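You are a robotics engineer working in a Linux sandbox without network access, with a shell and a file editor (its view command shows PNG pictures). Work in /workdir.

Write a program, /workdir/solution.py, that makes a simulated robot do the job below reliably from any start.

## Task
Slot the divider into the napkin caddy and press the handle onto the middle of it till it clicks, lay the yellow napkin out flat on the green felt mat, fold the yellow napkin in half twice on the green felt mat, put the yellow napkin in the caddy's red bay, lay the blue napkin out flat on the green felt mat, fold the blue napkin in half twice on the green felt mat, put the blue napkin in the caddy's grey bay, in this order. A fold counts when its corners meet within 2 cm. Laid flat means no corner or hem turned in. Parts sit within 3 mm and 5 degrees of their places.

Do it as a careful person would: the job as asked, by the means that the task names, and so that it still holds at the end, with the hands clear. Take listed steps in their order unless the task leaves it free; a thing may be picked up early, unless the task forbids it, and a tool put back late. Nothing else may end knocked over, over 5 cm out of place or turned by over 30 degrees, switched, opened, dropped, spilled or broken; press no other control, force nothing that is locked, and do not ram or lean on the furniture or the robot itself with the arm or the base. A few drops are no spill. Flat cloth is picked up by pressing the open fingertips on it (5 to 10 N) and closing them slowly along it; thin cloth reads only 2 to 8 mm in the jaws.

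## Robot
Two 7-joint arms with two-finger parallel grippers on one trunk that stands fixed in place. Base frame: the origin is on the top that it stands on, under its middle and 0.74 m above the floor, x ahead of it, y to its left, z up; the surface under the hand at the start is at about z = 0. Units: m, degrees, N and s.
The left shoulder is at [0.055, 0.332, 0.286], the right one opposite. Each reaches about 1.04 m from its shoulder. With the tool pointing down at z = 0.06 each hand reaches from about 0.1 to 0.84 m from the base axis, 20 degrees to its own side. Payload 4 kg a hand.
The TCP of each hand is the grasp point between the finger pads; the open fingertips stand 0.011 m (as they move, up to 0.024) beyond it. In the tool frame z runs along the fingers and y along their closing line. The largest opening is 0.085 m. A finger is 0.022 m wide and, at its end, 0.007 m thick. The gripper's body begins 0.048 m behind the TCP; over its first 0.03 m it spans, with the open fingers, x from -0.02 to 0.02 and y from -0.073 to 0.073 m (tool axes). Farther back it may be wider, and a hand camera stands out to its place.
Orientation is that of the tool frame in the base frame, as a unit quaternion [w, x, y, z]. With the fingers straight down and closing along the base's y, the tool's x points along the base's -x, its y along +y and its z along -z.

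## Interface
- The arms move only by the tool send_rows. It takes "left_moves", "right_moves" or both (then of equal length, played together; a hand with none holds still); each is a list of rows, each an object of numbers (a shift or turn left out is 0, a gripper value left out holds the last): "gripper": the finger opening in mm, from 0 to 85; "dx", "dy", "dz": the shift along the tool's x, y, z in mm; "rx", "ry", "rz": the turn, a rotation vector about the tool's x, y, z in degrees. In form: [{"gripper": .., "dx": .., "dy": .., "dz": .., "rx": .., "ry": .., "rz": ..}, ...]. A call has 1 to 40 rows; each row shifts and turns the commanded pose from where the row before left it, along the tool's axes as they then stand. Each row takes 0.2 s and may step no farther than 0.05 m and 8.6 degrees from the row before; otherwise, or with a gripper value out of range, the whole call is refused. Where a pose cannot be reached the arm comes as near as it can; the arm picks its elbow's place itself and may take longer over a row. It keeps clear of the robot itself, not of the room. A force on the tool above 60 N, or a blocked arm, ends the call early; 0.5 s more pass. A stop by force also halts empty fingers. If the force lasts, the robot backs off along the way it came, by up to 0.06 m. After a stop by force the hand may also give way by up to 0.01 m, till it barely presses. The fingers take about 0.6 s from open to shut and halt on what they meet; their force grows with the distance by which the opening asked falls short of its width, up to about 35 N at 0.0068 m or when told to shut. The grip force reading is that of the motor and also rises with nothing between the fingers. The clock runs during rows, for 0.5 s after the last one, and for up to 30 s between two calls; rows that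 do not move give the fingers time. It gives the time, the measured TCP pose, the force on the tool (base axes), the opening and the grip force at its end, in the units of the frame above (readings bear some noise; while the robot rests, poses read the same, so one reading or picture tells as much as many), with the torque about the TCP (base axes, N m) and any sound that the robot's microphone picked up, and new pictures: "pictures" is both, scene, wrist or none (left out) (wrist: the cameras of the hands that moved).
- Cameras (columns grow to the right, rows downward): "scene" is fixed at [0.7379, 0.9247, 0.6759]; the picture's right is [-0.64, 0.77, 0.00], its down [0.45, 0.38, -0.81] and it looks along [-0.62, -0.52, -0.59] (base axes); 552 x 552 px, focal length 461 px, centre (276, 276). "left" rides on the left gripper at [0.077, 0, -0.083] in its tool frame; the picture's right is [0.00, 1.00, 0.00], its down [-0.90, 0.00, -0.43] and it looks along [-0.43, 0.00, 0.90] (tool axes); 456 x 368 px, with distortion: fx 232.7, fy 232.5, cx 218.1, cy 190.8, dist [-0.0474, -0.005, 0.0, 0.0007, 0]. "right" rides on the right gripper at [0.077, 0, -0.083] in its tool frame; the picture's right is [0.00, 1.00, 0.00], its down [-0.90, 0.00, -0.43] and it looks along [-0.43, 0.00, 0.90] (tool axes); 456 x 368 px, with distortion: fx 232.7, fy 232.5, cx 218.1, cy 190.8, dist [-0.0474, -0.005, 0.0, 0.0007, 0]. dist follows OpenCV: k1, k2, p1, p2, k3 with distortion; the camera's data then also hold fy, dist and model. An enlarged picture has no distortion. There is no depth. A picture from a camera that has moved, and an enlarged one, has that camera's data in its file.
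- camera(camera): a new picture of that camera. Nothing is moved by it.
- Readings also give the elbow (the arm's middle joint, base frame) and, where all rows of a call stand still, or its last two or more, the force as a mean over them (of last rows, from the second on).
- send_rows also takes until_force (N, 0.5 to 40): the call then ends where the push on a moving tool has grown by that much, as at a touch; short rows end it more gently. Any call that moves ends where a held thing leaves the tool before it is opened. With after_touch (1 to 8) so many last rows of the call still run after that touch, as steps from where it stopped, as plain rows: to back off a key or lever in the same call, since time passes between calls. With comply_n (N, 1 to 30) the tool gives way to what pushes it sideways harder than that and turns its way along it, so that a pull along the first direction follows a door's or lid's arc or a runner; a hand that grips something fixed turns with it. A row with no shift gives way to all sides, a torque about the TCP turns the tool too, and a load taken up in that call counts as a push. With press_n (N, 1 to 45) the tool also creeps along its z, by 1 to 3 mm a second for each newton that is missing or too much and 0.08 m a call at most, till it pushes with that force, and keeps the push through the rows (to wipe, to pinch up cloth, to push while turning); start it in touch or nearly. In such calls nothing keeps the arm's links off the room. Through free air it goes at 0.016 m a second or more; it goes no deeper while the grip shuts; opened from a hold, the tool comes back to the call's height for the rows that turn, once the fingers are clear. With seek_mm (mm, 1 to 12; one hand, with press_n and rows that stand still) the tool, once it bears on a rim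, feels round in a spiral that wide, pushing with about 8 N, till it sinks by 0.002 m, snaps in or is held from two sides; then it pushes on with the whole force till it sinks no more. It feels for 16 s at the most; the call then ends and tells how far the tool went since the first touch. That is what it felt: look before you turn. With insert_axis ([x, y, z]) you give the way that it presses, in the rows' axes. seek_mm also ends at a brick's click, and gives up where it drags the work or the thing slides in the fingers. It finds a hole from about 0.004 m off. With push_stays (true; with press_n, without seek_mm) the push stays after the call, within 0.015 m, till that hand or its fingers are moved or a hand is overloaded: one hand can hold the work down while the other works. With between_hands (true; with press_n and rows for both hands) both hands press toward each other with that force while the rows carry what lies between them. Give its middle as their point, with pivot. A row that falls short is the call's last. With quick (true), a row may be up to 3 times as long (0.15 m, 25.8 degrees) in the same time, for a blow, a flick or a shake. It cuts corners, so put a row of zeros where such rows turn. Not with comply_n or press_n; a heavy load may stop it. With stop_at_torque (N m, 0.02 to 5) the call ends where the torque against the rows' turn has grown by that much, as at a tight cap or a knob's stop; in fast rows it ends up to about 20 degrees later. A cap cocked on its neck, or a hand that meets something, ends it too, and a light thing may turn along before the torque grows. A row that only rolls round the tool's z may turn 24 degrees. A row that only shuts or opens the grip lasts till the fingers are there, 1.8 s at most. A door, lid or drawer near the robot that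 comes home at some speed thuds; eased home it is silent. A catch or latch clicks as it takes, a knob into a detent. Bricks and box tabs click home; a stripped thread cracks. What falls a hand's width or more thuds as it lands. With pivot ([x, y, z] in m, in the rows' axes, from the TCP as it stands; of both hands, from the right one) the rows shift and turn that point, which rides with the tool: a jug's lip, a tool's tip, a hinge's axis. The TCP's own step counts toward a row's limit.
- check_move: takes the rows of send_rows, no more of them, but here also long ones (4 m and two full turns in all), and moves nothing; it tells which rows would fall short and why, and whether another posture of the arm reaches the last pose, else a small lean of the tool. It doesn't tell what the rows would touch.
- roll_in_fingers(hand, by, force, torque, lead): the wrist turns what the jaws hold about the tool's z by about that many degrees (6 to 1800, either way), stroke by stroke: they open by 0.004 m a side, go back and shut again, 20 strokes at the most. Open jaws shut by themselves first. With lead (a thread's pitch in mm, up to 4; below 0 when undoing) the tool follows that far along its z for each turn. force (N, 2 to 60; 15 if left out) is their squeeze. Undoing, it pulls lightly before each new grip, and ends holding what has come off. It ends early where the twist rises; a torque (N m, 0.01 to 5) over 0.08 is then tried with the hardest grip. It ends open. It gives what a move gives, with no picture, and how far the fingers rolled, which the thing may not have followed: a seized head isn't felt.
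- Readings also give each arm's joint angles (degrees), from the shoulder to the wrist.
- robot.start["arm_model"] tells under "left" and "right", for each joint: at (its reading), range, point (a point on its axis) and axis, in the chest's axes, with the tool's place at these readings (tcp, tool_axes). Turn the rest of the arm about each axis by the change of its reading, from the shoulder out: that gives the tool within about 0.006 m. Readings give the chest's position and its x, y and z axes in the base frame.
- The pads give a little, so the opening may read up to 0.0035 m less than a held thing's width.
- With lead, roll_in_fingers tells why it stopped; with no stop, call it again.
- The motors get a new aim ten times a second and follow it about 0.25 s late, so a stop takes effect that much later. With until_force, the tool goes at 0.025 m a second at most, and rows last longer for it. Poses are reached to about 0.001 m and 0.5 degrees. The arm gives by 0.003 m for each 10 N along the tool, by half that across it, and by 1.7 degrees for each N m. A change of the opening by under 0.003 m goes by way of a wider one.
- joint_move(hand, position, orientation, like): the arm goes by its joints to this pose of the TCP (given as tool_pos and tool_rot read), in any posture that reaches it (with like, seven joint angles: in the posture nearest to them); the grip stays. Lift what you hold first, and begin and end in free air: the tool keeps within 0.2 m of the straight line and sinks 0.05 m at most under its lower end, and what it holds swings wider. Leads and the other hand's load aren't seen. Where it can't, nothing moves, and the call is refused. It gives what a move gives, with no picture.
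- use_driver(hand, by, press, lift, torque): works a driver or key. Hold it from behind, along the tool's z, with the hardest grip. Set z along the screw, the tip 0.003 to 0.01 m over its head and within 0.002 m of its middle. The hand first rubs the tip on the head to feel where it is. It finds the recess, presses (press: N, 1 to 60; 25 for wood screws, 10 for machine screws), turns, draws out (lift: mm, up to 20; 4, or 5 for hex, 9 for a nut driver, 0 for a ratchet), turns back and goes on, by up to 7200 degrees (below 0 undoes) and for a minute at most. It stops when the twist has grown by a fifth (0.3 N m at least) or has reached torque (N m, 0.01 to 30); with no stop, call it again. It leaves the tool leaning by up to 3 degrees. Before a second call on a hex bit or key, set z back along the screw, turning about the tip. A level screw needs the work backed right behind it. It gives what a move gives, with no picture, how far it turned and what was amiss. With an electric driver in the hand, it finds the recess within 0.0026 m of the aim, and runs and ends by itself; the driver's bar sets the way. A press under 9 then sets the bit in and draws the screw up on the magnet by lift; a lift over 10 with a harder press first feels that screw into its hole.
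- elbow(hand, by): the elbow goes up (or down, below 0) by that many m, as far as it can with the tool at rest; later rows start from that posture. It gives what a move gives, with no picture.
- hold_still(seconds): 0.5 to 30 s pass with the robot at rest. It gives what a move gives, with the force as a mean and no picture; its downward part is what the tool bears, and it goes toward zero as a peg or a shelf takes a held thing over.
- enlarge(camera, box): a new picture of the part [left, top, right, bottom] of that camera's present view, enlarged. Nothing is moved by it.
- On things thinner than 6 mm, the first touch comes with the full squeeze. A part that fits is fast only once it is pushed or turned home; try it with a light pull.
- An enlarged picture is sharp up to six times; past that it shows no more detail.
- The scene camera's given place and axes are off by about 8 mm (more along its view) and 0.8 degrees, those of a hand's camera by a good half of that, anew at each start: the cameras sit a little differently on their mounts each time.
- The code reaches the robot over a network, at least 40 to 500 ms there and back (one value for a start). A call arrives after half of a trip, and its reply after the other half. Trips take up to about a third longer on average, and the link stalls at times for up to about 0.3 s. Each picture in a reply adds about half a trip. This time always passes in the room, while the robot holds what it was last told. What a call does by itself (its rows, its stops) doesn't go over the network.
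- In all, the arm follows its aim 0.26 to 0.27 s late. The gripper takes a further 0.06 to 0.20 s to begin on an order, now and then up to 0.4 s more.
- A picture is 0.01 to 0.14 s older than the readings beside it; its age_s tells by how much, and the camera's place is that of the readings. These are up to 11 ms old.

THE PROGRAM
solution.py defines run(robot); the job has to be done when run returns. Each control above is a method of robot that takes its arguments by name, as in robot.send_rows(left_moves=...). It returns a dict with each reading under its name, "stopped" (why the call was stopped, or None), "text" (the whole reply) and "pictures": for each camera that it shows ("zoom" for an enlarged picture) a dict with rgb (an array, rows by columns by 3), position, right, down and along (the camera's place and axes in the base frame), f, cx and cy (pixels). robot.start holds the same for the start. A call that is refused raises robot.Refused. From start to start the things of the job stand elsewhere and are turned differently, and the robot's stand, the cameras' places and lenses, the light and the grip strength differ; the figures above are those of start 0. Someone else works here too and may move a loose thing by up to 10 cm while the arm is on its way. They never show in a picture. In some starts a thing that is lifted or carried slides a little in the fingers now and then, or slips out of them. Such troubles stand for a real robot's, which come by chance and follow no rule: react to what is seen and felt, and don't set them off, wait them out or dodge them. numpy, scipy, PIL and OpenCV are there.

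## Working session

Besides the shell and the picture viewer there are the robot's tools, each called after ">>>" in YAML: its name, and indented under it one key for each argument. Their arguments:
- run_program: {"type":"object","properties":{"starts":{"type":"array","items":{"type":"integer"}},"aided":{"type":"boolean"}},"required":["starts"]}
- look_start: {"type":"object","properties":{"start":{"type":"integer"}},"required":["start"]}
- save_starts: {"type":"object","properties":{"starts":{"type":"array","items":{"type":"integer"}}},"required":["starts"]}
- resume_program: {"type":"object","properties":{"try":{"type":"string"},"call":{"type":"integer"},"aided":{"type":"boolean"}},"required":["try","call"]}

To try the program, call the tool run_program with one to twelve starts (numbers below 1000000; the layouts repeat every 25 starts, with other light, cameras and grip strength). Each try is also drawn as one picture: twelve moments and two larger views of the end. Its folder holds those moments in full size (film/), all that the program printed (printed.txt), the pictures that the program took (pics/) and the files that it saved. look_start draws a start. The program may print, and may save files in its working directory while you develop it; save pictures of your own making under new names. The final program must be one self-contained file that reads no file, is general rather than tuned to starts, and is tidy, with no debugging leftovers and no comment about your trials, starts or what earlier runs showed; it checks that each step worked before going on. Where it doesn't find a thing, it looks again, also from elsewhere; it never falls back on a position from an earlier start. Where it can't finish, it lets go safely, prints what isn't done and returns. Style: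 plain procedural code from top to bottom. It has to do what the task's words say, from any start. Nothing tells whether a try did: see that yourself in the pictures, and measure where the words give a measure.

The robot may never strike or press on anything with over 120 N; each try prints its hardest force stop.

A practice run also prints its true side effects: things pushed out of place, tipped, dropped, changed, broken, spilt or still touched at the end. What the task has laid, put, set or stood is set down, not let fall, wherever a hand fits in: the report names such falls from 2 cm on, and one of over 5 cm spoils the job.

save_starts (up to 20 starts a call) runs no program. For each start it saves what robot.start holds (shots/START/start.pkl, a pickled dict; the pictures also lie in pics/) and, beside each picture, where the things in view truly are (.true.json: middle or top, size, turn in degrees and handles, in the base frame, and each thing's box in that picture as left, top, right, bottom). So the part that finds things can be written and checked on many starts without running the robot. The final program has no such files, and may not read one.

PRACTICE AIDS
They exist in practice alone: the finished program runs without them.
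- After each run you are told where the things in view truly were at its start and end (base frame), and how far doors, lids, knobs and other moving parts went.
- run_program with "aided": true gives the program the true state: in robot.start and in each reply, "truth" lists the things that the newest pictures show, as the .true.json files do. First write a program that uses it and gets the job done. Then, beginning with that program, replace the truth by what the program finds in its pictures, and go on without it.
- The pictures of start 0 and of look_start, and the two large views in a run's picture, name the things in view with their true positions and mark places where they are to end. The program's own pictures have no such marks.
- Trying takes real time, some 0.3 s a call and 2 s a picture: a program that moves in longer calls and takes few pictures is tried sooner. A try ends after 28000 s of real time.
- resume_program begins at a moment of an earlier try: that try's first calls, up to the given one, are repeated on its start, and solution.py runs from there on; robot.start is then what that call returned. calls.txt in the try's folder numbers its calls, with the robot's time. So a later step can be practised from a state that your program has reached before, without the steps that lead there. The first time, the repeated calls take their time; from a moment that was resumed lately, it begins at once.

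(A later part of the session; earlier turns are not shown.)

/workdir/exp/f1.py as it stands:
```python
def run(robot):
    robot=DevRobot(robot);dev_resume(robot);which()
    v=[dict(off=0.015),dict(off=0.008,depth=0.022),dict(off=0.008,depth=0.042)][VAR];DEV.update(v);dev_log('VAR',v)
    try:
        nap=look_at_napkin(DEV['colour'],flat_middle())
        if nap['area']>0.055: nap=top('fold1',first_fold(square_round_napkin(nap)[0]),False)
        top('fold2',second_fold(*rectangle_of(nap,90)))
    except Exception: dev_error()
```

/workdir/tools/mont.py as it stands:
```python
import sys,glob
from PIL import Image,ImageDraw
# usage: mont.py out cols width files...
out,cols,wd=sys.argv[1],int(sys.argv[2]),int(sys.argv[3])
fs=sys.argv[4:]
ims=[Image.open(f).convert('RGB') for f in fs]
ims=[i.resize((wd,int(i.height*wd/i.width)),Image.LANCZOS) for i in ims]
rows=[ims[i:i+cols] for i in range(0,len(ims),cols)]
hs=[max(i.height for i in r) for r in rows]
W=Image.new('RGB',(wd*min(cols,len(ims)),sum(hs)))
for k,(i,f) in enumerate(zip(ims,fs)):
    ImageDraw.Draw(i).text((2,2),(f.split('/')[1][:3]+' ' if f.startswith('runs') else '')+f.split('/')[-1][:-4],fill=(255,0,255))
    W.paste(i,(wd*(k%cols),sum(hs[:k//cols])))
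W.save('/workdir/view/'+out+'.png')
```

>>> run_program:
  starts: [616,700,701,702,703,704,705,707,709,710,713,718]
  aided: true

```text
start 616: the program ran to its end; ended at 435 s after 177 calls; force stops 0; side effects: none; picture: runs/072_start616/film.png
truly, at the start (base frame, m): napkin caddy middle [0.214, 0.732, 0.02], turned 92.0 degrees; caddy divider middle [0.129, 0.728, 0.044], turned 92.0 degrees; caddy handle middle [0.304, 0.735, 0.017], turned 102.0 degrees; yellow napkin middle [0.355, 0.188, 0.02], its own corners [[0.348, 0.092, 0.001], [0.389, 0.167, 0.001], [0.298, 0.295, 0.006], [0.302, 0.164, 0.001]], 28% lying open; green felt mat top [0.2, 0.425, 0.003], turned 90.0 degrees; caddy's red bay top [0.304, 0.735, 0.006], turned 92.0 degrees; blue napkin middle [0.05, 0.134, 0.016], its own corners [[0.041, 0.103, 0.006], [-0.016, 0.195, 0.001], [0.003, 0.248, 0.001], [0.139, 0.153, 0.001]], 36% lying open; caddy's grey bay top [0.123, 0.728, 0.006], turned 92.0 degrees; teal sock middle [0.22, -0.06, 0.004], its own corners (two of the hem, then the upper outer ends) [[0.363, -0.092, 0.005], [0.226, 0.006, 0.005], [0.069, -0.072, 0.006], [0.097, -0.122, 0.007]], the middle of its top edge [0.249, -0.064, 0.001], 100% lying open; teal sock middle [0.22, -0.165, 0.004], its own corners (two of the hem, then the upper outer ends) [[0.363, -0.197, 0.005], [0.226, -0.099, 0.005], [0.069, -0.177, 0.006], [0.097, -0.227, 0.007]], the middle of its top edge [0.249, -0.169, 0.001], 100% lying open
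truly, at the end (base frame, m): napkin caddy middle [0.214, 0.732, 0.02], turned 92.0 degrees; caddy divider middle [0.129, 0.728, 0.044], turned 92.0 degrees; caddy handle middle [0.123, 0.73, 0.058], turned 102.0 degrees; yellow napkin middle [0.303, 0.742, 0.009], its own corners [[0.234, 0.802, 0.007], [0.243, 0.807, 0.008], [0.242, 0.806, 0.009], [0.234, 0.797, 0.007]], 26% lying open; green felt mat top [0.2, 0.425, 0.003], turned 90.0 degrees; caddy's red bay top [0.304, 0.735, 0.006], turned 92.0 degrees; blue napkin middle [0.05, 0.134, 0.016], its own corners [[0.041, 0.103, 0.006], [-0.016, 0.195, 0.001], [0.003, 0.248, 0.001], [0.139, 0.153, 0.001]], 36% lying open; caddy's grey bay top [0.123, 0.728, 0.006], turned 92.0 degrees; teal sock middle [0.22, -0.06, 0.004], its own corners (two of the hem, then the upper outer ends) [[0.363, -0.092, 0.005], [0.226, 0.006, 0.005], [0.069, -0.072, 0.006], [0.097, -0.122, 0.007]], the middle of its top edge [0.249, -0.064, 0.001], 100% lying open; teal sock middle [0.22, -0.165, 0.004], its own corners (two of the hem, then the upper outer ends) [[0.363, -0.197, 0.005], [0.226, -0.099, 0.005], [0.069, -0.177, 0.006], [0.097, -0.227, 0.007]], the middle of its top edge [0.249, -0.169, 0.001], 100% lying open
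Setback: the left hand fell short of its aim

start 700: the program ran to its end; ended at 470 s after 162 calls; force stops 0; side effects: none; picture: runs/072_start700/film.png
truly, at the start (base frame, m): napkin caddy middle [0.174, 0.669, 0.02], turned -87.0 degrees; caddy divider middle [0.259, 0.673, 0.044], turned -87.0 degrees; caddy handle middle [0.084, 0.664, 0.017], turned -77.0 degrees; yellow napkin middle [0.369, 0.111, 0.013], its own corners [[0.335, 0.021, 0.001], [0.419, 0.082, 0.001], [0.322, 0.215, 0.004], [0.301, 0.093, 0.001]], 34% lying open; green felt mat top [0.25, 0.375, 0.003], turned 90.0 degrees; caddy's red bay top [0.084, 0.664, 0.006], turned -87.0 degrees; blue napkin middle [0.113, 0.09, 0.017], its own corners [[0.11, 0.062, 0.001], [0.029, 0.131, 0.016], [0.061, 0.197, 0.007], [0.239, 0.081, 0.001]], 37% lying open; caddy's grey bay top [0.265, 0.674, 0.006], turned -87.0 degrees; teal sock middle [0.27, -0.11, 0.004], its own corners (two of the hem, then the upper outer ends) [[0.413, -0.142, 0.005], [0.276, -0.044, 0.005], [0.119, -0.122, 0.006], [0.147, -0.172, 0.007]], the middle of its top edge [0.299, -0.114, 0.001], 100% lying open; teal sock middle [0.27, -0.215, 0.004], its own corners (two of the hem, then the upper outer ends) [[0.413, -0.247, 0.005], [0.276, -0.149, 0.005], [0.119, -0.227, 0.006], [0.147, -0.277, 0.007]], the middle of its top edge [0.299, -0.219, 0.001], 100% lying open
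truly, at the end (base frame, m): napkin caddy middle [0.174, 0.669, 0.02], turned -87.0 degrees; caddy divider middle [0.259, 0.673, 0.044], turned -87.0 degrees; caddy handle middle [0.266, 0.674, 0.058], turned -77.0 degrees; yellow napkin middle [0.368, 0.451, 0.017], its own corners [[0.29, 0.509, 0.004], [0.341, 0.432, 0.004], [0.437, 0.348, 0.004], [0.325, 0.532, 0.026]], 24% lying open; green felt mat top [0.25, 0.375, 0.003], turned 90.0 degrees; caddy's red bay top [0.084, 0.664, 0.006], turned -87.0 degrees; blue napkin middle [0.113, 0.09, 0.017], its own corners [[0.11, 0.062, 0.001], [0.029, 0.131, 0.016], [0.061, 0.197, 0.007], [0.239, 0.081, 0.001]], 37% lying open; caddy's grey bay top [0.265, 0.674, 0.006], turned -87.0 degrees; teal sock middle [0.27, -0.11, 0.004], its own corners (two of the hem, then the upper outer ends) [[0.413, -0.142, 0.005], [0.276, -0.044, 0.005], [0.119, -0.122, 0.006], [0.147, -0.172, 0.007]], the middle of its top edge [0.299, -0.114, 0.001], 100% lying open; teal sock middle [0.27, -0.215, 0.004], its own corners (two of the hem, then the upper outer ends) [[0.413, -0.247, 0.005], [0.276, -0.149, 0.005], [0.119, -0.227, 0.006], [0.147, -0.277, 0.007]], the middle of its top edge [0.299, -0.219, 0.001], 100% lying open
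Setback: the right hand has no cloth

start 701: the program ran to its end; ended at 419 s after 164 calls; force stops 0; side effects: none; picture: runs/072_start701/film.png
truly, at the start (base frame, m): napkin caddy middle [0.131, 0.664, 0.02], turned -84.0 degrees; caddy divider middle [0.215, 0.674, 0.044], turned -84.0 degrees; caddy handle middle [0.041, 0.655, 0.017], turned -74.0 degrees; yellow napkin middle [0.398, 0.154, 0.018], its own corners [[0.379, 0.054, 0.001], [0.441, 0.123, 0.001], [0.346, 0.256, 0.007], [0.353, 0.126, 0.001]], 31% lying open; green felt mat top [0.25, 0.375, 0.003], turned 90.0 degrees; caddy's red bay top [0.041, 0.654, 0.006], turned -84.0 degrees; blue napkin middle [0.13, 0.07, 0.017], its own corners [[0.137, 0.017, 0.001], [0.049, 0.093, 0.01], [0.035, 0.152, 0.002], [0.24, 0.125, 0.001]], 39% lying open; caddy's grey bay top [0.221, 0.674, 0.006], turned -84.0 degrees; teal sock middle [0.27, -0.11, 0.004], its own corners (two of the hem, then the upper outer ends) [[0.413, -0.142, 0.005], [0.276, -0.044, 0.005], [0.119, -0.122, 0.006], [0.147, -0.172, 0.007]], the middle of its top edge [0.299, -0.114, 0.001], 100% lying open; teal sock middle [0.27, -0.215, 0.004], its own corners (two of the hem, then the upper outer ends) [[0.413, -0.247, 0.005], [0.276, -0.149, 0.005], [0.119, -0.227, 0.006], [0.147, -0.277, 0.007]], the middle of its top edge [0.299, -0.219, 0.001], 100% lying open
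truly, at the end (base frame, m): napkin caddy middle [0.131, 0.664, 0.02], turned -84.0 degrees; caddy divider middle [0.215, 0.674, 0.044], turned -84.0 degrees; caddy handle middle [0.221, 0.675, 0.058], turned -74.0 degrees; yellow napkin middle [0.044, 0.663, 0.009], its own corners [[-0.03, 0.718, 0.009], [-0.034, 0.713, 0.007], [-0.019, 0.724, 0.018], [-0.017, 0.724, 0.008]], 27% lying open; green felt mat top [0.25, 0.375, 0.003], turned 90.0 degrees; caddy's red bay top [0.041, 0.655, 0.006], turned -84.0 degrees; blue napkin middle [0.13, 0.07, 0.017], its own corners [[0.137, 0.017, 0.001], [0.049, 0.093, 0.01], [0.035, 0.152, 0.002], [0.24, 0.125, 0.001]], 39% lying open; caddy's grey bay top [0.221, 0.674, 0.006], turned -84.0 degrees; teal sock middle [0.27, -0.11, 0.004], its own corners (two of the hem, then the upper outer ends) [[0.413, -0.142, 0.005], [0.276, -0.044, 0.005], [0.119, -0.122, 0.006], [0.147, -0.172, 0.007]], the middle of its top edge [0.299, -0.114, 0.001], 100% lying open; teal sock middle [0.27, -0.215, 0.004], its own corners (two of the hem, then the upper outer ends) [[0.413, -0.247, 0.005], [0.276, -0.149, 0.005], [0.119, -0.227, 0.006], [0.147, -0.277, 0.007]], the middle of its top edge [0.299, -0.219, 0.001], 100% lying open
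Setback: stopped in row 3 (left hand): the held thing left the tool; the commanded pose is now the measured one

start 702: the program ran to its end; ended at 450 s after 164 calls; force stops 0; side effects: none; picture: runs/072_start702/film.png
truly, at the start (base frame, m): napkin caddy middle [0.242, 0.663, 0.02], turned 90.0 degrees; caddy divider middle [0.157, 0.663, 0.044], turned 90.0 degrees; caddy handle middle [0.332, 0.664, 0.017], turned 100.0 degrees; yellow napkin middle [0.361, 0.134, 0.015], its own corners [[0.42, 0.04, 0.001], [0.43, 0.131, 0.001], [0.247, 0.202, 0.006], [0.325, 0.079, 0.001]], 31% lying open; green felt mat top [0.25, 0.375, 0.003], turned 90.0 degrees; caddy's red bay top [0.333, 0.664, 0.006], turned 90.0 degrees; blue napkin middle [0.112, 0.113, 0.019], its own corners [[0.101, 0.076, 0.001], [0.017, 0.142, 0.028], [0.082, 0.211, 0.007], [0.158, 0.114, 0.003]], 32% lying open; caddy's grey bay top [0.152, 0.663, 0.006], turned 90.0 degrees; teal sock middle [0.27, -0.11, 0.004], its own corners (two of the hem, then the upper outer ends) [[0.413, -0.142, 0.005], [0.276, -0.044, 0.005], [0.119, -0.122, 0.006], [0.147, -0.172, 0.007]], the middle of its top edge [0.299, -0.114, 0.001], 100% lying open; teal sock middle [0.27, -0.215, 0.004], its own corners (two of the hem, then the upper outer ends) [[0.413, -0.247, 0.005], [0.276, -0.149, 0.005], [0.119, -0.227, 0.006], [0.147, -0.277, 0.007]], the middle of its top edge [0.299, -0.219, 0.001], 100% lying open
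truly, at the end (base frame, m): napkin caddy middle [0.242, 0.663, 0.02], turned 90.0 degrees; caddy divider middle [0.157, 0.663, 0.044], turned 90.0 degrees; caddy handle middle [0.152, 0.663, 0.058], turned 100.0 degrees; yellow napkin middle [0.334, 0.673, 0.009], its own corners [[0.268, 0.739, 0.009], [0.276, 0.741, 0.009], [0.273, 0.74, 0.01], [0.272, 0.732, 0.008]], 26% lying open; green felt mat top [0.25, 0.375, 0.003], turned 90.0 degrees; caddy's red bay top [0.333, 0.664, 0.006], turned 90.0 degrees; blue napkin middle [0.112, 0.113, 0.019], its own corners [[0.101, 0.076, 0.001], [0.017, 0.142, 0.028], [0.082, 0.211, 0.007], [0.158, 0.114, 0.003]], 32% lying open; caddy's grey bay top [0.152, 0.663, 0.006], turned 90.0 degrees; teal sock middle [0.27, -0.11, 0.004], its own corners (two of the hem, then the upper outer ends) [[0.413, -0.142, 0.005], [0.276, -0.044, 0.005], [0.119, -0.122, 0.006], [0.147, -0.172, 0.007]], the middle of its top edge [0.299, -0.114, 0.001], 100% lying open

start 703: the program ran to its end; ended at 453 s after 176 calls; force stops 0; side effects: none; picture: runs/072_start703/film.png
truly, at the start (base frame, m): napkin caddy middle [0.216, 0.725, 0.02], turned 90.0 degrees; caddy divider middle [0.131, 0.726, 0.044], turned 90.0 degrees; caddy handle middle [0.306, 0.725, 0.017], turned 100.0 degrees; yellow napkin middle [0.381, 0.18, 0.02], its own corners [[0.356, 0.071, 0.001], [0.432, 0.139, 0.002], [0.328, 0.29, 0.006], [0.326, 0.157, 0.001]], 28% lying open; green felt mat top [0.25, 0.425, 0.003], turned 90.0 degrees; caddy's red bay top [0.307, 0.725, 0.006], turned 90.0 degrees; blue napkin middle [0.108, 0.119, 0.017], its own corners [[0.115, 0.084, 0.01], [0.019, 0.133, 0.009], [0.034, 0.212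, 0.003], [0.212, 0.145, 0.001]], 37% lying open; caddy's grey bay top [0.126, 0.726, 0.006], turned 90.0 degrees; teal sock middle [0.27, -0.06, 0.004], its own corners (two of the hem, then the upper outer ends) [[0.413, -0.092, 0.005], [0.276, 0.006, 0.005], [0.119, -0.072, 0.006], [0.147, -0.122, 0.007]], the middle of its top edge [0.299, -0.064, 0.001], 100% lying open; teal sock middle [0.27, -0.165, 0.004], its own corners (two of the hem, then the upper outer ends) [[0.413, -0.197, 0.005], [0.276, -0.099, 0.005], [0.119, -0.177, 0.006], [0.147, -0.227, 0.007]], the middle of its top edge [0.299, -0.169, 0.001], 100% lying open
truly, at the end (base frame, m): napkin caddy middle [0.216, 0.725, 0.02], turned 90.0 degrees; caddy divider middle [0.131, 0.726, 0.044], turned 90.0 degrees; caddy handle middle [0.127, 0.726, 0.058], turned 100.0 degrees; yellow napkin middle [0.306, 0.733, 0.01], its own corners [[0.242, 0.8, 0.007], [0.255, 0.806, 0.008], [0.247, 0.803, 0.008], [0.24, 0.794, 0.008]], 27% lying open; green felt mat top [0.25, 0.425, 0.003], turned 90.0 degrees; caddy's red bay top [0.307, 0.725, 0.006], turned 90.0 degrees; blue napkin middle [0.108, 0.119, 0.017], its own corners [[0.115, 0.084, 0.01], [0.019, 0.133, 0.009], [0.034, 0.212, 0.003], [0.212, 0.145, 0.001]], 37% lying open; caddy's grey bay top [0.126, 0.726, 0.006], turned 90.0 degrees; teal sock middle [0.27, -0.06, 0.004], its own corners (two of the hem, then the upper outer ends) [[0.413, -0.092, 0.005], [0.276, 0.006, 0.005], [0.119, -0.072, 0.006], [0.147, -0.122, 0.007]], the middle of its top edge [0.299, -0.064, 0.001], 100% lying open; teal sock middle [0.27, -0.165, 0.004], its own corners (two of the hem, then the upper outer ends) [[0.413, -0.197, 0.005], [0.276, -0.099,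 0.005], [0.119, -0.177, 0.006], [0.147, -0.227, 0.007]], the middle of its top edge [0.299, -0.169, 0.001], 100% lying open
Setback: the right hand has no cloth

start 704: the program ran to its end; ended at 554 s after 228 calls; force stops 0; side effects: none; picture: runs/072_start704/film.png
truly, at the start (base frame, m): napkin caddy middle [0.16, 0.679, 0.02], turned 91.0 degrees; caddy divider middle [0.075, 0.677, 0.044], turned 91.0 degrees; caddy handle middle [0.25, 0.68, 0.017], turned 101.0 degrees; yellow napkin middle [0.388, 0.102, 0.017], its own corners [[0.371, 0.003, 0.002], [0.428, 0.071, 0.001], [0.337, 0.21, 0.007], [0.329, 0.079, 0.001]], 30% lying open; green felt mat top [0.25, 0.375, 0.003], turned 90.0 degrees; caddy's red bay top [0.251, 0.68, 0.006], turned 91.0 degrees; blue napkin middle [0.15, 0.084, 0.017], its own corners [[0.162, 0.036, 0.001], [0.067, 0.104, 0.007], [0.095, 0.207, 0.005], [0.259, 0.091, 0.001]], 38% lying open; caddy's grey bay top [0.069, 0.677, 0.006], turned 91.0 degrees; teal sock middle [0.27, -0.11, 0.004], its own corners (two of the hem, then the upper outer ends) [[0.413, -0.142, 0.005], [0.276, -0.044, 0.005], [0.119, -0.122, 0.006], [0.147, -0.172, 0.007]], the middle of its top edge [0.299, -0.114, 0.001], 100% lying open; teal sock middle [0.27, -0.215, 0.004], its own corners (two of the hem, then the upper outer ends) [[0.413, -0.247, 0.005], [0.276, -0.149, 0.005], [0.119, -0.227, 0.006], [0.147, -0.277, 0.007]], the middle of its top edge [0.299, -0.219, 0.001], 100% lying open
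truly, at the end (base frame, m): napkin caddy middle [0.16, 0.679, 0.02], turned 91.0 degrees; caddy divider middle [0.075, 0.677, 0.044], turned 91.0 degrees; caddy handle middle [0.069, 0.676, 0.058], turned 101.0 degrees; yellow napkin middle [0.254, 0.69, 0.011], its own corners [[0.2, 0.758, 0.017], [0.191, 0.75, 0.01], [0.184, 0.75, 0.007], [0.209, 0.754, 0.007]], 27% lying open; green felt mat top [0.25, 0.375, 0.003], turned 90.0 degrees; caddy's red bay top [0.251, 0.68, 0.006], turned 91.0 degrees; blue napkin middle [0.15, 0.084, 0.017], its own corners [[0.162, 0.036, 0.001], [0.067, 0.104, 0.007], [0.095, 0.207, 0.005], [0.259, 0.091, 0.001]], 38% lying open; caddy's grey bay top [0.069, 0.677, 0.006], turned 91.0 degrees; teal sock middle [0.27, -0.11, 0.004], its own corners (two of the hem, then the upper outer ends) [[0.413, -0.142, 0.005], [0.276, -0.044, 0.005], [0.119, -0.122, 0.006], [0.147, -0.172, 0.007]], the middle of its top edge [0.299, -0.114, 0.001], 100% lying open; teal sock middle [0.27, -0.215, 0.004], its own corners (two of the hem, then the upper outer ends) [[0.413, -0.247, 0.005], [0.276, -0.149, 0.005], [0.119, -0.227, 0.006], [0.147, -0.277, 0.007]], the middle of its top edge [0.299, -0.219, 0.001], 100% lying open

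start 705: the program ran to its end; ended at 453 s after 148 calls; force stops 0; side effects: none; picture: runs/072_start705/film.png
truly, at the start (base frame, m): napkin caddy middle [0.213, 0.721, 0.02], turned 91.0 degrees; caddy divider middle [0.128, 0.719, 0.044], turned 91.0 degrees; caddy handle middle [0.303, 0.722, 0.017], turned 101.0 degrees; yellow napkin middle [0.325, 0.15, 0.016], its own corners [[0.305, 0.053, 0.001], [0.35, 0.122, 0.001], [0.27, 0.259, 0.005], [0.267, 0.125, 0.001]], 30% lying open; green felt mat top [0.2, 0.425, 0.003], turned 90.0 degrees; caddy's red bay top [0.304, 0.722, 0.006], turned 91.0 degrees; blue napkin middle [0.069, 0.118, 0.018], its own corners [[0.088, 0.096, 0.01], [-0.014, 0.076, 0.029], [-0.027, 0.206, 0.001], [0.171, 0.178, 0.001]], 37% lying open; caddy's grey bay top [0.122, 0.719, 0.006], turned 91.0 degrees; teal sock middle [0.22, -0.06, 0.004], its own corners (two of the hem, then the upper outer ends) [[0.363, -0.092, 0.005], [0.226, 0.006, 0.005], [0.069, -0.072, 0.006], [0.097, -0.122, 0.007]], the middle of its top edge [0.249, -0.064, 0.001], 100% lying open; teal sock middle [0.22, -0.165, 0.004], its own corners (two of the hem, then the upper outer ends) [[0.363, -0.197, 0.005], [0.226, -0.099, 0.005], [0.069, -0.177, 0.006], [0.097, -0.227, 0.007]], the middle of its top edge [0.249, -0.169, 0.001], 100% lying open
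truly, at the end (base frame, m): napkin caddy middle [0.213, 0.721, 0.02], turned 91.0 degrees; caddy divider middle [0.128, 0.719, 0.044], turned 91.0 degrees; caddy handle middle [0.122, 0.718, 0.058], turned 101.0 degrees; yellow napkin middle [0.3, 0.383, 0.004], its own corners [[0.177, 0.239, 0.004], [0.157, 0.515, 0.007], [0.431, 0.518, -0.003], [0.439, 0.263, 0.001]], 93% lying open; green felt mat top [0.2, 0.425, 0.003], turned 90.0 degrees; caddy's red bay top [0.304, 0.722, 0.006], turned 91.0 degrees; blue napkin middle [0.069, 0.118, 0.018], its own corners [[0.088, 0.096, 0.01], [-0.014, 0.076, 0.029], [-0.027, 0.206, 0.001], [0.171, 0.178, 0.001]], 37% lying open; caddy's grey bay top [0.122, 0.719, 0.006], turned 91.0 degrees; teal sock middle [0.22, -0.06, 0.004], its own corners (two of the hem, then the upper outer ends) [[0.363, -0.092, 0.005], [0.226, 0.006, 0.005], [0.069, -0.072, 0.006], [0.097, -0.122, 0.007]], the middle of its top edge [0.249, -0.064, 0.001], 100% lying open; teal sock middle [0.22, -0.165, 0.004], its own corners (two of the hem, then the upper outer ends) [[0.363, -0.197, 0.005], [0.226, -0.099, 0.005], [0.069, -0.177, 0.006], [0.097, -0.227, 0.007]], the middle of its top edge [0.249, -0.169, 0.001], 100% lying open
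Setback: the right hand has no cloth
Setback: the right hand has no cloth

start 707: the program ran to its end; ended at 487 s after 202 calls; force stops 0; side effects: none; picture: runs/072_start707/film.png
truly, at the start (base frame, m): napkin caddy middle [0.258, 0.663, 0.02], turned 94.0 degrees; caddy divider middle [0.173, 0.658, 0.044], turned 94.0 degrees; caddy handle middle [0.348, 0.669, 0.017], turned 104.0 degrees; yellow napkin middle [0.366, 0.165, 0.017], its own corners [[0.359, 0.057, 0.001], [0.417, 0.142, 0.001], [0.299, 0.26, 0.006], [0.309, 0.14, 0.001]], 32% lying open; green felt mat top [0.25, 0.375, 0.003], turned 90.0 degrees; caddy's red bay top [0.349, 0.669, 0.006], turned 94.0 degrees; blue napkin middle [0.119, 0.102, 0.016], its own corners [[0.093, 0.046, 0.001], [0.04, 0.152, 0.012], [0.089, 0.209, 0.004], [0.217, 0.113, 0.001]], 36% lying open; caddy's grey bay top [0.167, 0.658, 0.006], turned 94.0 degrees; teal sock middle [0.27, -0.11, 0.004], its own corners (two of the hem, then the upper outer ends) [[0.413, -0.142, 0.005], [0.276, -0.044, 0.005], [0.119, -0.122, 0.006], [0.147, -0.172, 0.007]], the middle of its top edge [0.299, -0.114, 0.001], 100% lying open; teal sock middle [0.27, -0.215, 0.004], its own corners (two of the hem, then the upper outer ends) [[0.413, -0.247, 0.005], [0.276, -0.149, 0.005], [0.119, -0.227, 0.006], [0.147, -0.277, 0.007]], the middle of its top edge [0.299, -0.219, 0.001], 100% lying open
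truly, at the end (base frame, m): napkin caddy middle [0.258, 0.663, 0.02], turned 94.0 degrees; caddy divider middle [0.173, 0.658, 0.044], turned 93.0 degrees; caddy handle middle [0.167, 0.655, 0.058], turned 104.0 degrees; yellow napkin middle [0.349, 0.682, 0.012], its own corners [[0.286, 0.735, 0.007], [0.292, 0.745, 0.007], [0.288, 0.744, 0.011], [0.285, 0.737, 0.012]], 26% lying open; green felt mat top [0.25, 0.375, 0.003], turned 90.0 degrees; caddy's red bay top [0.349, 0.669, 0.006], turned 94.0 degrees; blue napkin middle [0.119, 0.102, 0.016], its own corners [[0.093, 0.046, 0.001], [0.04, 0.152, 0.012], [0.089, 0.209, 0.004], [0.217, 0.113, 0.001]], 36% lying open; caddy's grey bay top [0.167, 0.658, 0.006], turned 94.0 degrees; teal sock middle [0.27, -0.11, 0.004], its own corners (two of the hem, then the upper outer ends) [[0.413, -0.142, 0.005], [0.276, -0.044, 0.005], [0.119, -0.122, 0.006], [0.147, -0.172, 0.007]], the middle of its top edge [0.299, -0.114, 0.001], 100% lying open

start 709: the program ran to its end; ended at 434 s after 173 calls; force stops 0; side effects: none; picture: runs/072_start709/film.png
truly, at the start (base frame, m): napkin caddy middle [0.144, 0.731, 0.02], turned 91.0 degrees; caddy divider middle [0.059, 0.729, 0.044], turned 91.0 degrees; caddy handle middle [0.234, 0.733, 0.017], turned 101.0 degrees; yellow napkin middle [0.332, 0.2, 0.017], its own corners [[0.347, 0.098, 0.001], [0.402, 0.176, 0.001], [0.246, 0.298, 0.006], [0.27, 0.15, 0.001]], 28% lying open; green felt mat top [0.2, 0.425, 0.003], turned 90.0 degrees; caddy's red bay top [0.235, 0.733, 0.006], turned 91.0 degrees; blue napkin middle [0.082, 0.12, 0.016], its own corners [[0.096, 0.099, 0.004], [-0.004, 0.131, 0.008], [0.003, 0.216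, 0.001], [0.193, 0.161, 0.001]], 37% lying open; caddy's grey bay top [0.054, 0.729, 0.006], turned 91.0 degrees; teal sock middle [0.22, -0.06, 0.004], its own corners (two of the hem, then the upper outer ends) [[0.363, -0.092, 0.005], [0.226, 0.006, 0.005], [0.069, -0.072, 0.006], [0.097, -0.122, 0.007]], the middle of its top edge [0.249, -0.064, 0.001], 100% lying open; teal sock middle [0.22, -0.165, 0.004], its own corners (two of the hem, then the upper outer ends) [[0.363, -0.197, 0.005], [0.226, -0.099, 0.005], [0.069, -0.177, 0.006], [0.097, -0.227, 0.007]], the middle of its top edge [0.249, -0.169, 0.001], 100% lying open
truly, at the end (base frame, m): napkin caddy middle [0.144, 0.731, 0.02], turned 91.0 degrees; caddy divider middle [0.059, 0.729, 0.044], turned 91.0 degrees; caddy handle middle [0.054, 0.727, 0.058], turned 101.0 degrees; yellow napkin middle [0.23, 0.737, 0.009], its own corners [[0.173, 0.802, 0.007], [0.183, 0.813, 0.007], [0.181, 0.813, 0.007], [0.17, 0.804, 0.012]], 27% lying open; green felt mat top [0.2, 0.425, 0.003], turned 90.0 degrees; caddy's red bay top [0.235, 0.733, 0.006], turned 91.0 degrees; blue napkin middle [0.082, 0.12, 0.016], its own corners [[0.096, 0.099, 0.004], [-0.004, 0.131, 0.008], [0.003, 0.216, 0.001], [0.193, 0.161, 0.001]], 37% lying open; teal sock middle [0.22, -0.06, 0.004], its own corners (two of the hem, then the upper outer ends) [[0.363, -0.092, 0.005], [0.226, 0.006, 0.005], [0.069, -0.072, 0.006], [0.097, -0.122, 0.007]], the middle of its top edge [0.249, -0.064, 0.001], 100% lying open; teal sock middle [0.22, -0.165, 0.004], its own corners (two of the hem, then the upper outer ends) [[0.363, -0.197, 0.005], [0.226, -0.099, 0.005], [0.069, -0.177, 0.006], [0.097, -0.227, 0.007]], the middle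 of its top edge [0.249, -0.169, 0.001], 100% lying open

start 710: the program ran to its end; ended at 447 s after 154 calls; force stops 0; side effects: none; picture: runs/072_start710/film.png
truly, at the start (base frame, m): napkin caddy middle [0.098, 0.705, 0.02], turned 87.0 degrees; caddy divider middle [0.014, 0.709, 0.044], turned 87.0 degrees; caddy handle middle [0.188, 0.7, 0.017], turned 97.0 degrees; yellow napkin middle [0.37, 0.168, 0.017], its own corners [[0.353, 0.068, 0.001], [0.415, 0.13, 0.001], [0.318, 0.276, 0.007], [0.304, 0.157, 0.001]], 30% lying open; green felt mat top [0.2, 0.425, 0.003], turned 90.0 degrees; caddy's red bay top [0.189, 0.7, 0.006], turned 87.0 degrees; blue napkin middle [0.054, 0.138, 0.017], its own corners [[0.043, 0.101, 0.004], [-0.028, 0.18, 0.005], [0.016, 0.257, 0.004], [0.159, 0.144, 0.001]], 35% lying open; caddy's grey bay top [0.008, 0.71, 0.006], turned 87.0 degrees; teal sock middle [0.22, -0.06, 0.004], its own corners (two of the hem, then the upper outer ends) [[0.363, -0.092, 0.005], [0.226, 0.006, 0.005], [0.069, -0.072, 0.006], [0.097, -0.122, 0.007]], the middle of its top edge [0.249, -0.064, 0.001], 100% lying open; teal sock middle [0.22, -0.165, 0.004], its own corners (two of the hem, then the upper outer ends) [[0.363, -0.197, 0.005], [0.226, -0.099, 0.005], [0.069, -0.177, 0.006], [0.097, -0.227, 0.007]], the middle of its top edge [0.249, -0.169, 0.001], 100% lying open
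truly, at the end (base frame, m): napkin caddy middle [0.098, 0.705, 0.02], turned 87.0 degrees; caddy divider middle [0.014, 0.709, 0.044], turned 87.0 degrees; caddy handle middle [0.009, 0.708, 0.058], turned 97.0 degrees; yellow napkin middle [0.249, 0.38, 0.004], its own corners [[0.114, 0.299, 0.012], [0.112, 0.507, 0.004], [0.385, 0.51, 0.004], [0.378, 0.294, 0.005]], 88% lying open; green felt mat top [0.2, 0.425, 0.003], turned 90.0 degrees; caddy's red bay top [0.189, 0.7, 0.006], turned 87.0 degrees; blue napkin middle [0.054, 0.138, 0.017], its own corners [[0.043, 0.101, 0.004], [-0.028, 0.18, 0.005], [0.016, 0.257, 0.004], [0.159, 0.144, 0.001]], 35% lying open; teal sock middle [0.22, -0.06, 0.004], its own corners (two of the hem, then the upper outer ends) [[0.363, -0.092, 0.005], [0.226, 0.006, 0.005], [0.069, -0.072, 0.006], [0.097, -0.122, 0.007]], the middle of its top edge [0.249, -0.064, 0.001], 100% lying open; teal sock middle [0.22, -0.165, 0.004], its own corners (two of the hem, then the upper outer ends) [[0.363, -0.197, 0.005], [0.226, -0.099, 0.005], [0.069, -0.177, 0.006], [0.097, -0.227, 0.007]], the middle of its top edge [0.249, -0.169, 0.001], 100% lying open

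start 713: the program ran to its end; ended at 512 s after 202 calls; force stops 0; side effects: none; picture: runs/072_start713/film.png
truly, at the start (base frame, m): napkin caddy middle [0.215, 0.676, 0.02], turned 89.0 degrees; caddy divider middle [0.13, 0.677, 0.044], turned 89.0 degrees; caddy handle middle [0.305, 0.675, 0.017], turned 99.0 degrees; yellow napkin middle [0.362, 0.095, 0.017], its own corners [[0.347, 0.001, 0.003], [0.403, 0.069, 0.001], [0.3, 0.187, 0.005], [0.307, 0.047, 0.001]], 28% lying open; green felt mat top [0.25, 0.375, 0.003], turned 90.0 degrees; caddy's red bay top [0.305, 0.675, 0.006], turned 89.0 degrees; blue napkin middle [0.129, 0.114, 0.015], its own corners [[0.131, 0.057, 0.001], [0.037, 0.125, 0.001], [0.091, 0.262, 0.004], [0.218, 0.125, 0.001]], 41% lying open; caddy's grey bay top [0.124, 0.677, 0.006], turned 89.0 degrees; teal sock middle [0.27, -0.11, 0.004], its own corners (two of the hem, then the upper outer ends) [[0.413, -0.142, 0.005], [0.276, -0.044, 0.005], [0.119, -0.122, 0.006], [0.147, -0.172, 0.007]], the middle of its top edge [0.299, -0.114, 0.001], 100% lying open
truly, at the end (base frame, m): napkin caddy middle [0.215, 0.676, 0.02], turned 89.0 degrees; caddy divider middle [0.13, 0.677, 0.044], turned 89.0 degrees; caddy handle middle [0.122, 0.676, 0.058], turned 99.0 degrees; yellow napkin middle [0.304, 0.345, 0.011], its own corners [[0.325, 0.54, 0.013], [0.344, 0.274, 0.014], [0.328, 0.192, 0.004], [0.326, 0.279, 0.015]], 34% lying open; green felt mat top [0.25, 0.375, 0.003], turned 90.0 degrees; caddy's red bay top [0.305, 0.675, 0.006], turned 89.0 degrees; blue napkin middle [0.129, 0.114, 0.015], its own corners [[0.131, 0.057, 0.001], [0.037, 0.125, 0.001], [0.083, 0.254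, 0.004], [0.218, 0.125, 0.001]], 41% lying open; caddy's grey bay top [0.124, 0.677, 0.006], turned 89.0 degrees; teal sock middle [0.27, -0.11, 0.004], its own corners (two of the hem, then the upper outer ends) [[0.413, -0.142, 0.005], [0.276, -0.044, 0.005], [0.119, -0.122, 0.006], [0.147, -0.172, 0.007]], the middle of its top edge [0.299, -0.114, 0.001], 100% lying open; teal sock middle [0.27, -0.215, 0.004], its own corners (two of the hem, then the upper outer ends) [[0.413, -0.247, 0.005], [0.276, -0.149, 0.005], [0.119, -0.227, 0.006], [0.147, -0.277, 0.007]], the middle of its top edge [0.299, -0.219, 0.001], 100% lying open
Setback: the left hand has no cloth

start 718: the program ran to its end; ended at 422 s after 181 calls; force stops 0; side effects: none; picture: runs/072_start718/film.png
truly, at the start (base frame, m): napkin caddy middle [0.218, 0.711, 0.02], turned 90.0 degrees; caddy divider middle [0.133, 0.711, 0.044], turned 90.0 degrees; caddy handle middle [0.308, 0.711, 0.017], turned 100.0 degrees; yellow napkin middle [0.39, 0.143, 0.016], its own corners [[0.397, 0.05, 0.001], [0.466, 0.134, 0.001], [0.295, 0.218, 0.003], [0.326, 0.094, 0.001]], 32% lying open; green felt mat top [0.25, 0.425, 0.003], turned 90.0 degrees; caddy's red bay top [0.309, 0.711, 0.006], turned 90.0 degrees; blue napkin middle [0.151, 0.125, 0.019], its own corners [[0.159, 0.061, 0.001], [0.057, 0.135, 0.002], [0.085, 0.235, 0.006], [0.233, 0.148, 0.001]], 33% lying open; caddy's grey bay top [0.128, 0.711, 0.006], turned 90.0 degrees; teal sock middle [0.27, -0.06, 0.004], its own corners (two of the hem, then the upper outer ends) [[0.413, -0.092, 0.005], [0.276, 0.006, 0.005], [0.119, -0.072, 0.006], [0.147, -0.122, 0.007]], the middle of its top edge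 [0.299, -0.064, 0.001], 100% lying open; teal sock middle [0.27, -0.165, 0.004], its own corners (two of the hem, then the upper outer ends) [[0.413, -0.197, 0.005], [0.276, -0.099, 0.005], [0.119, -0.177, 0.006], [0.147, -0.227, 0.007]], the middle of its top edge [0.299, -0.169, 0.001], 100% lying open
truly, at the end (base frame, m): napkin caddy middle [0.218, 0.711, 0.02], turned 90.0 degrees; caddy divider middle [0.133, 0.711, 0.044], turned 90.0 degrees; caddy handle middle [0.128, 0.711, 0.058], turned 100.0 degrees; yellow napkin middle [0.31, 0.718, 0.009], its own corners [[0.239, 0.779, 0.007], [0.253, 0.783, 0.012], [0.244, 0.78, 0.011], [0.24, 0.771, 0.007]], 27% lying open; green felt mat top [0.25, 0.425, 0.003], turned 90.0 degrees; caddy's red bay top [0.309, 0.711, 0.006], turned 90.0 degrees; blue napkin middle [0.151, 0.125, 0.019], its own corners [[0.159, 0.061, 0.001], [0.057, 0.135, 0.002], [0.085, 0.235, 0.006], [0.233, 0.148, 0.001]], 33% lying open; caddy's grey bay top [0.128, 0.711, 0.006], turned 90.0 degrees; teal sock middle [0.27, -0.06, 0.004], its own corners (two of the hem, then the upper outer ends) [[0.413, -0.092, 0.005], [0.276, 0.006, 0.005], [0.119, -0.072, 0.006], [0.147, -0.122, 0.007]], the middle of its top edge [0.299, -0.064, 0.001], 100% lying open; teal sock middle [0.27, -0.165, 0.004], its own corners (two of the hem, then the upper outer ends) [[0.413, -0.197, 0.005], [0.276, -0.099, 0.005], [0.119, -0.177, 0.006], [0.147, -0.227, 0.007]], the middle of its top edge [0.299, -0.169, 0.001], 100% lying open
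```

```bash
cd /workdir; python3 tools/sum.py 072 | sed 's/|[0-9]*:/|/g'; python3 tools/f1.py 072; cat tools/sum.py tools/f1.py
```

```text
02:06:52
616 {inset 0.038} !left hand fell short of it@survey>travel>play |26%g192 T |40%g196 P |45%g198 P |92%g27 S |94%g22 S |96%g22 S |96%g21 S |98%g6 S |100%g4 {F1@127 4 5} {rect 1 129 272 g9} {depth 22} {W 0.002} {end 9 0 134} {F2@141 21} {rect 2 138 138 g4} {ov 9 14 13 4} {end -12 -4 138} {ov 23 26 26 20} {end 12 -3 137} {PU 17 ov 23 27 27 20} {end 4 -3 138} {W 0.0034} {H 24 0.0032} <hang 163 409s> {L 22} {BAY 13} {rect 2 133 138 g6} !TimeoutError() fold_and_st@attempt>advance>dev_look
700 {inset 0.038} |31%g178 T |26%g216 T |40%g128 P |48%g191 Px P !right hand has no cloth') @spread_b>pinch>check_ho |48%g141 T |23%g219 P |30%g234 P |40%g155 T |29%g229 T |20%g243 T |21%g229 T !TimeoutError() fold_and_st@attempt>advance>dev_look
701 {inset 0.017} |28%g190 T |41%g172 P |49%g177 T !Setback('stopped in row 3 @trail>move>play |47%g182 P |56%g143 P |95%g13 S |99%g8 {F1@113 5 19} {rect 1 131 275 g4} {depth 24} {W 0.0019} {end 6 -2 135} {F2@127 22} {rect 2 137 137 g3} {ov 13 6 19 18} {end 2 9 140} {ov 17 12 26 22} {end 12 10 139} {PU 20 ov 17 12 26 22} {end 3 10 139} {W 0.003} {H 62 0.003} <hang 150 391s> {L 38} {BAY 21} {rect 2 134 139 g6} !TimeoutError() fold_and_st@attempt>advance>dev_look
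702 {inset 0.038} |28%g186 T |36%g127 P |73%g116 P |89%g27 S |98%g13 S |97%g11 S |98%g6 S |99%g7 {F1@114 7 12} {rect 1 132 275 g5} {depth 20} {W 0.002} {end 12 -3 134} {F2@128 8} {rect 2 135 137 g3} {ov 15 14 13 6} {end -8 0 134} {ov 27 27 27 21} {end 14 1 137} {PU 8 ov 28 27 27 21} {end 4 1 137} {W 0.0027} {H 32 0.0027} <hang 150 419s> {L 20} {BAY 9} {rect 2 134 136 g3} !TimeoutError() fold_and_st@attempt>advance>dev_look
703 {inset 0.017} |24%g221 T |32%g153 P |50%g185 P !right hand has no cloth') @spread_b>pinch>check_ho |48%g187 T |50%g151 P |61%g161 P |91%g18 S |99%g4 {F1@126 8 12} {rect 1 131 275 g5} {depth 21} {W 0.0019} {end 2 0 135} {F2@140 18} {rect 2 135 138 g3} {ov 13 19 16 5} {end -8 -1 130} {ov 26 32 29 19} {end 12 -2 130} {PU 17 ov 26 32 30 19} {end 3 -3 132} {W 0.003} {H 37 0.0029} <hang 162 426s> {L 38} {BAY 19} {rect 2 134 138 g4} !TimeoutError() fold_and_st@attempt>advance>dev_look
704 {inset 0.038} |27%g207 T |38%g157 P |48%g177 T |55%g150 P |54%g164 P |93%g18 S |95%g19 S |96%g17 S |97%g15 S |98%g15 S |97%g16 S |98%g16 P |90%g22 S |98%g8 {F1@176 12 24} {rect 1 131 273 g13} {depth 23} {W 0.0021} {end 4 6 135} {F2@190 32} {rect 2 134 138 g4} {ov 26 19 14 13} {end 3 -2 135} {ov 34 26 22 21} {end 15 -4 135} {PU 26 ov 34 26 22 21} {end 6 -4 135} {W 0.0033} {H 26 0.0026} <hang 213 529s> {L 23} {BAY 25} {rect 2 143 133 g9} !TimeoutError() fold_and_st@attempt>advance>dev_look
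705 {inset 0.017} |27%g189 T |41%g168 P |49%g177 T |56%g111 P !right hand has no cloth') @<lambda>>spread_b>check_ho |63%g160 P !right hand has no cloth') @<lambda>>spread_b>check_ho |24%g212 T |34%g217 T |42%g158 P |49%g177 P !TimeoutError() fold_and_st@attempt>advance>dev_look
707 {inset 0.017} |29%g190 T |42%g190 P |45%g180 P |75%g70 S |95%g23 S |95%g18 S |97%g14 S |97%g15 S |96%g16 S |98%g14 P |91%g21 S |98%g6 {F1@151 2 9} {rect 1 135 272 g8} {depth 20} {W 0.0026} {end 14 1 132} {F2@166 11} {rect 2 138 137 g5} {ov 14 17 23 15} {end 2 3 137} {ov 14 15 21 16} {end 12 4 135} {PU 10 ov 14 15 20 15} {end 2 4 135} {W 0.0053} {H 37 0.0044} <hang 188 466s> {L 32} {BAY 11} {rect 2 133 138 g7} !TimeoutError() fold_and_st@attempt>advance>dev_look
709 {inset 0.017} |25%g190 P |31%g179 T |32%g179 P |62%g135 P |88%g22 S |96%g12 S |97%g6 S |98%g4 {F1@122 8 21} {rect 1 133 274 g12} {depth 18} {W 0.0024} {end 11 -7 130} {F2@136 13} {rect 2 137 139 g8} {ov 16 23 26 23} {end -2 -14 137} {ov 23 27 29 33} {end 13 -16 136} {PU 16 ov 23 27 29 33} {end 4 -16 136} {W 0.0036} {H 45 0.0031} <hang 158 405s> {L 18} {BAY 16} {rect 2 139 138 g6} !TimeoutError() fold_and_st@attempt>advance>dev_look
710 {inset 0.038} |27%g201 T |38%g137 P |44%g179 T |48%g126 P |48%g192 P |78%g56 S |85%g42 S |84%g34 S |82%g42 S |83%g39 Px P |83%g38 S |83%g40 S !TimeoutError() fold_and_st@attempt>advance>dev_look
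713 {inset 0.017} |26%g188 T !left hand has no cloth') o@trail>pinch>check_ho |26%g189 T |39%g177 P |39%g135 P |64%g96 P |81%g33 S |93%g24 S |91%g20 S |90%g16 S |98%g8 {F1@135 5 14} {rect 1 130 275 g6} {depth 23} {W 0.0017} {end 4 0 135} {F2@149 21} {rect 2 134 137 g3} {ov 15 20 16 7} {end -6 0 138} {ov 24 31 29 18} {end 11 0 139} {PU 22 ov 24 31 29 18} {end 1 0 138} {W 0.003} {H 58 0.003} <hang 171 431s> {L 61} {BAY 59} {rect 2 134 135 g3} {F2@191 143} {rect 2 184 134 g61} {rect 1 184 134 g61} |29%g229 T !TimeoutError() fold_and_st@attempt>advance>dev_look
718 {inset 0.038} |28%g205 T |46%g185 P |58%g170 P |90%g23 S |97%g10 S |95%g12 S |98%g8 S |98%g6 S |97%g9 S |98%g7 {F1@130 6 13} {rect 1 131 274 g4} {depth 21} {W 0.0022} {end 13 -8 134} {F2@145 17} {rect 2 135 138 g2} {ov 10 13 8 1} {end -4 10 132} {ov 21 26 21 13} {end 15 8 134} {PU 18 ov 21 27 22 14} {end 7 8 134} {W 0.0029} {H 33 0.0029} <hang 167 402s> {L 26} {BAY 18} {rect 2 135 137 g2} !TimeoutError() fold_and_st@attempt>advance>dev_look
616:127 y F1 top-bot edge   1,  5 far   3,  3 F2   5,-11   6,-17   2, -1  -2,  1 max 21
701:113 y F1 top-bot edge  13,  9 far   4,  3 F2   5,-10   6,-18   3, -1  -3,  1 max 22
702:114 y F1 top-bot edge   2,  7 far  12,  1 F2   1,  0   2, -6   4,  1  -4, -1 max 8
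703:126 y F1 top-bot edge   0, 12 far   6,  2 F2   4,  0   9,-13   3,  0  -3,  0 max 18
704:176 y F1 top-bot edge  -8,  9 far -14, 20 F2   0,  6   5, -3   0,-16   0, 16 max 32
707:151 y F1 top-bot edge  -7,  4 far  -2, -1 F2  -2,  2   6, -4   0, -1   0,  1 max 11
709:122 y F1 top-bot edge   2, 12 far  -4, -7 F2   0,  6   6, -4   3, -2  -3,  2 max 13
713:135 y F1 top-bot edge   2, 14 far   5,  2 F2   3, -3   7,-19   3,  0  -3,  0 max 21
718:130 y F1 top-bot edge   2, 13 far   6,  2 F2   1, -2   4,-15   4,  0  -4,  0 max 17
import sys,glob,re,time
P=sys.argv[1] if len(sys.argv)>1 else sorted(glob.glob('/workdir/runs/*'))[-1].split('/')[-1][:3]
print(time.strftime('%T'))
for r in sorted(glob.glob(f'/workdir/runs/{P}*')):
    out=[];last=None
    for l in open(r+'/log.txt'):
        m=re.match(r'\[(\d+) (\d+)s\] (\w+) ?(.*)',l)
        if not m: continue
        c,t,k,rest=m.groups();w=rest.split()
        if k=='share': out.append('|%s:%d%%g%d'%(c,100*float(w[0]),1000*float(w[2])))
        elif k=='choice': out.append(('P' if rest.count('array')==2 else 'T')+('x' if float(w[-1])>=60 else ''))
        elif k=='slide': out.append('S')
        elif k=='blue': out.append('BLUE' if w[0]=='1' else 'YEL')
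        elif k=='ERROR': out.append('!'+rest.replace("Setback('the ",'')[:26]+'@'+'>'.join(x.split(':')[0][:8] for x in rest.split(' > ')[-3:]))
        elif k=='NOTE': out.append('{%s}'%rest)
        elif k=='MARK' and w[0] not in('look',): out.append('<%s %s %ss>'%(w[0],c,t))
    print(r.split('start')[-1],' '.join(out))
import sys,re,glob,pickle,numpy as np
for r in sorted(glob.glob('/workdir/runs/%s*'%sys.argv[1])):
    t=open(r+'/log.txt').read()
    looks={int(m.group(1)):(m.group(2),np.array(eval(m.group(3)))*1000) for m in re.finditer(r'\[(\d+) \d+s\] TRUTH  (\w+ napkin) (\[\[.*?\]\])',t)}
    ms=list(re.finditer(r'NOTE F(\d)@(\d+)',t));flats=[int(f.split('/')[-1].split('_')[0]) for f in glob.glob(r+'/d/*_flat.png')]
    for m,m2 in zip(ms,ms[1:]+[None]):
        n=int(m.group(2))
        if m.group(1)!='1' or not [f for f in flats if f<n]: continue
        name,c=looks[n];c0=np.array(pickle.load(open(glob.glob(r+'/v/%03d_*'%max(f for f in flats if f<n))[0],'rb'))['truth'][name]['own_corners'])
        o=np.argsort(-c0[:,1]);L,R=(sorted(p,key=lambda k:c0[k,0]) for p in (o[:2],o[2:]))
        s='%s:%s %s F1 top-bot edge %3d,%3d far %3d,%3d'%(r[-3:],n,name[0],*(c[L[0]]-c[L[1]])[:2],*(c[R[0]]-c[R[1]])[:2])
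        if m2 and m2.group(1)=='2':
            c=looks[int(m2.group(2))][1];c=c[[L[0],L[1],R[1],R[0]]];s+=' F2 %s'%(' '.join('%3d,%3d'%tuple(p[:2]-c[2:,:2].mean(0)) for p in c))+' max %d'%max(np.linalg.norm(a-b) for a in c for b in c)
        print(s)
```

```bash
cd /workdir && ls runs/072_start713/d | tail -22 | tr '\n' ' '; f=""; for s in 713 701 702 707; do f="$f $(ls runs/072_start$s/d/*_pushed.png | head -1) $(ls runs/072_start$s/d/*_shut.png | sed -n 2p) $(ls runs/072_start$s/d/*_hang.png | awk -F/ -v L=$(ls runs/072_start$s/d/*_laid.png | head -1 | xargs basename | cut -c1-3) '{ if (substr($4,1,3)+0 < L+0) x=$0 } END {print x}') $(ls runs/072_start$s/d/*_laid.png | head -1) $(ls runs/072_start$s/d/*_bay.png | head -1)"; done; python3 tools/mont.py a 5 330 $f
```

```text
079_pick.png 086_hang.png 092_slide.png 100_slide.png 108_stroke.png 116_slide.png 124_flat.png 135_fold1.png 139_shut.png 141_strip.png 143_half.png 149_fold2.png 157_half.png 160_half.png 161_pushed.png 164_half.png 168_shut.png 171_hang.png 175_laid.png 180_bay.png 191_fold2.png 191_pick.png 
```

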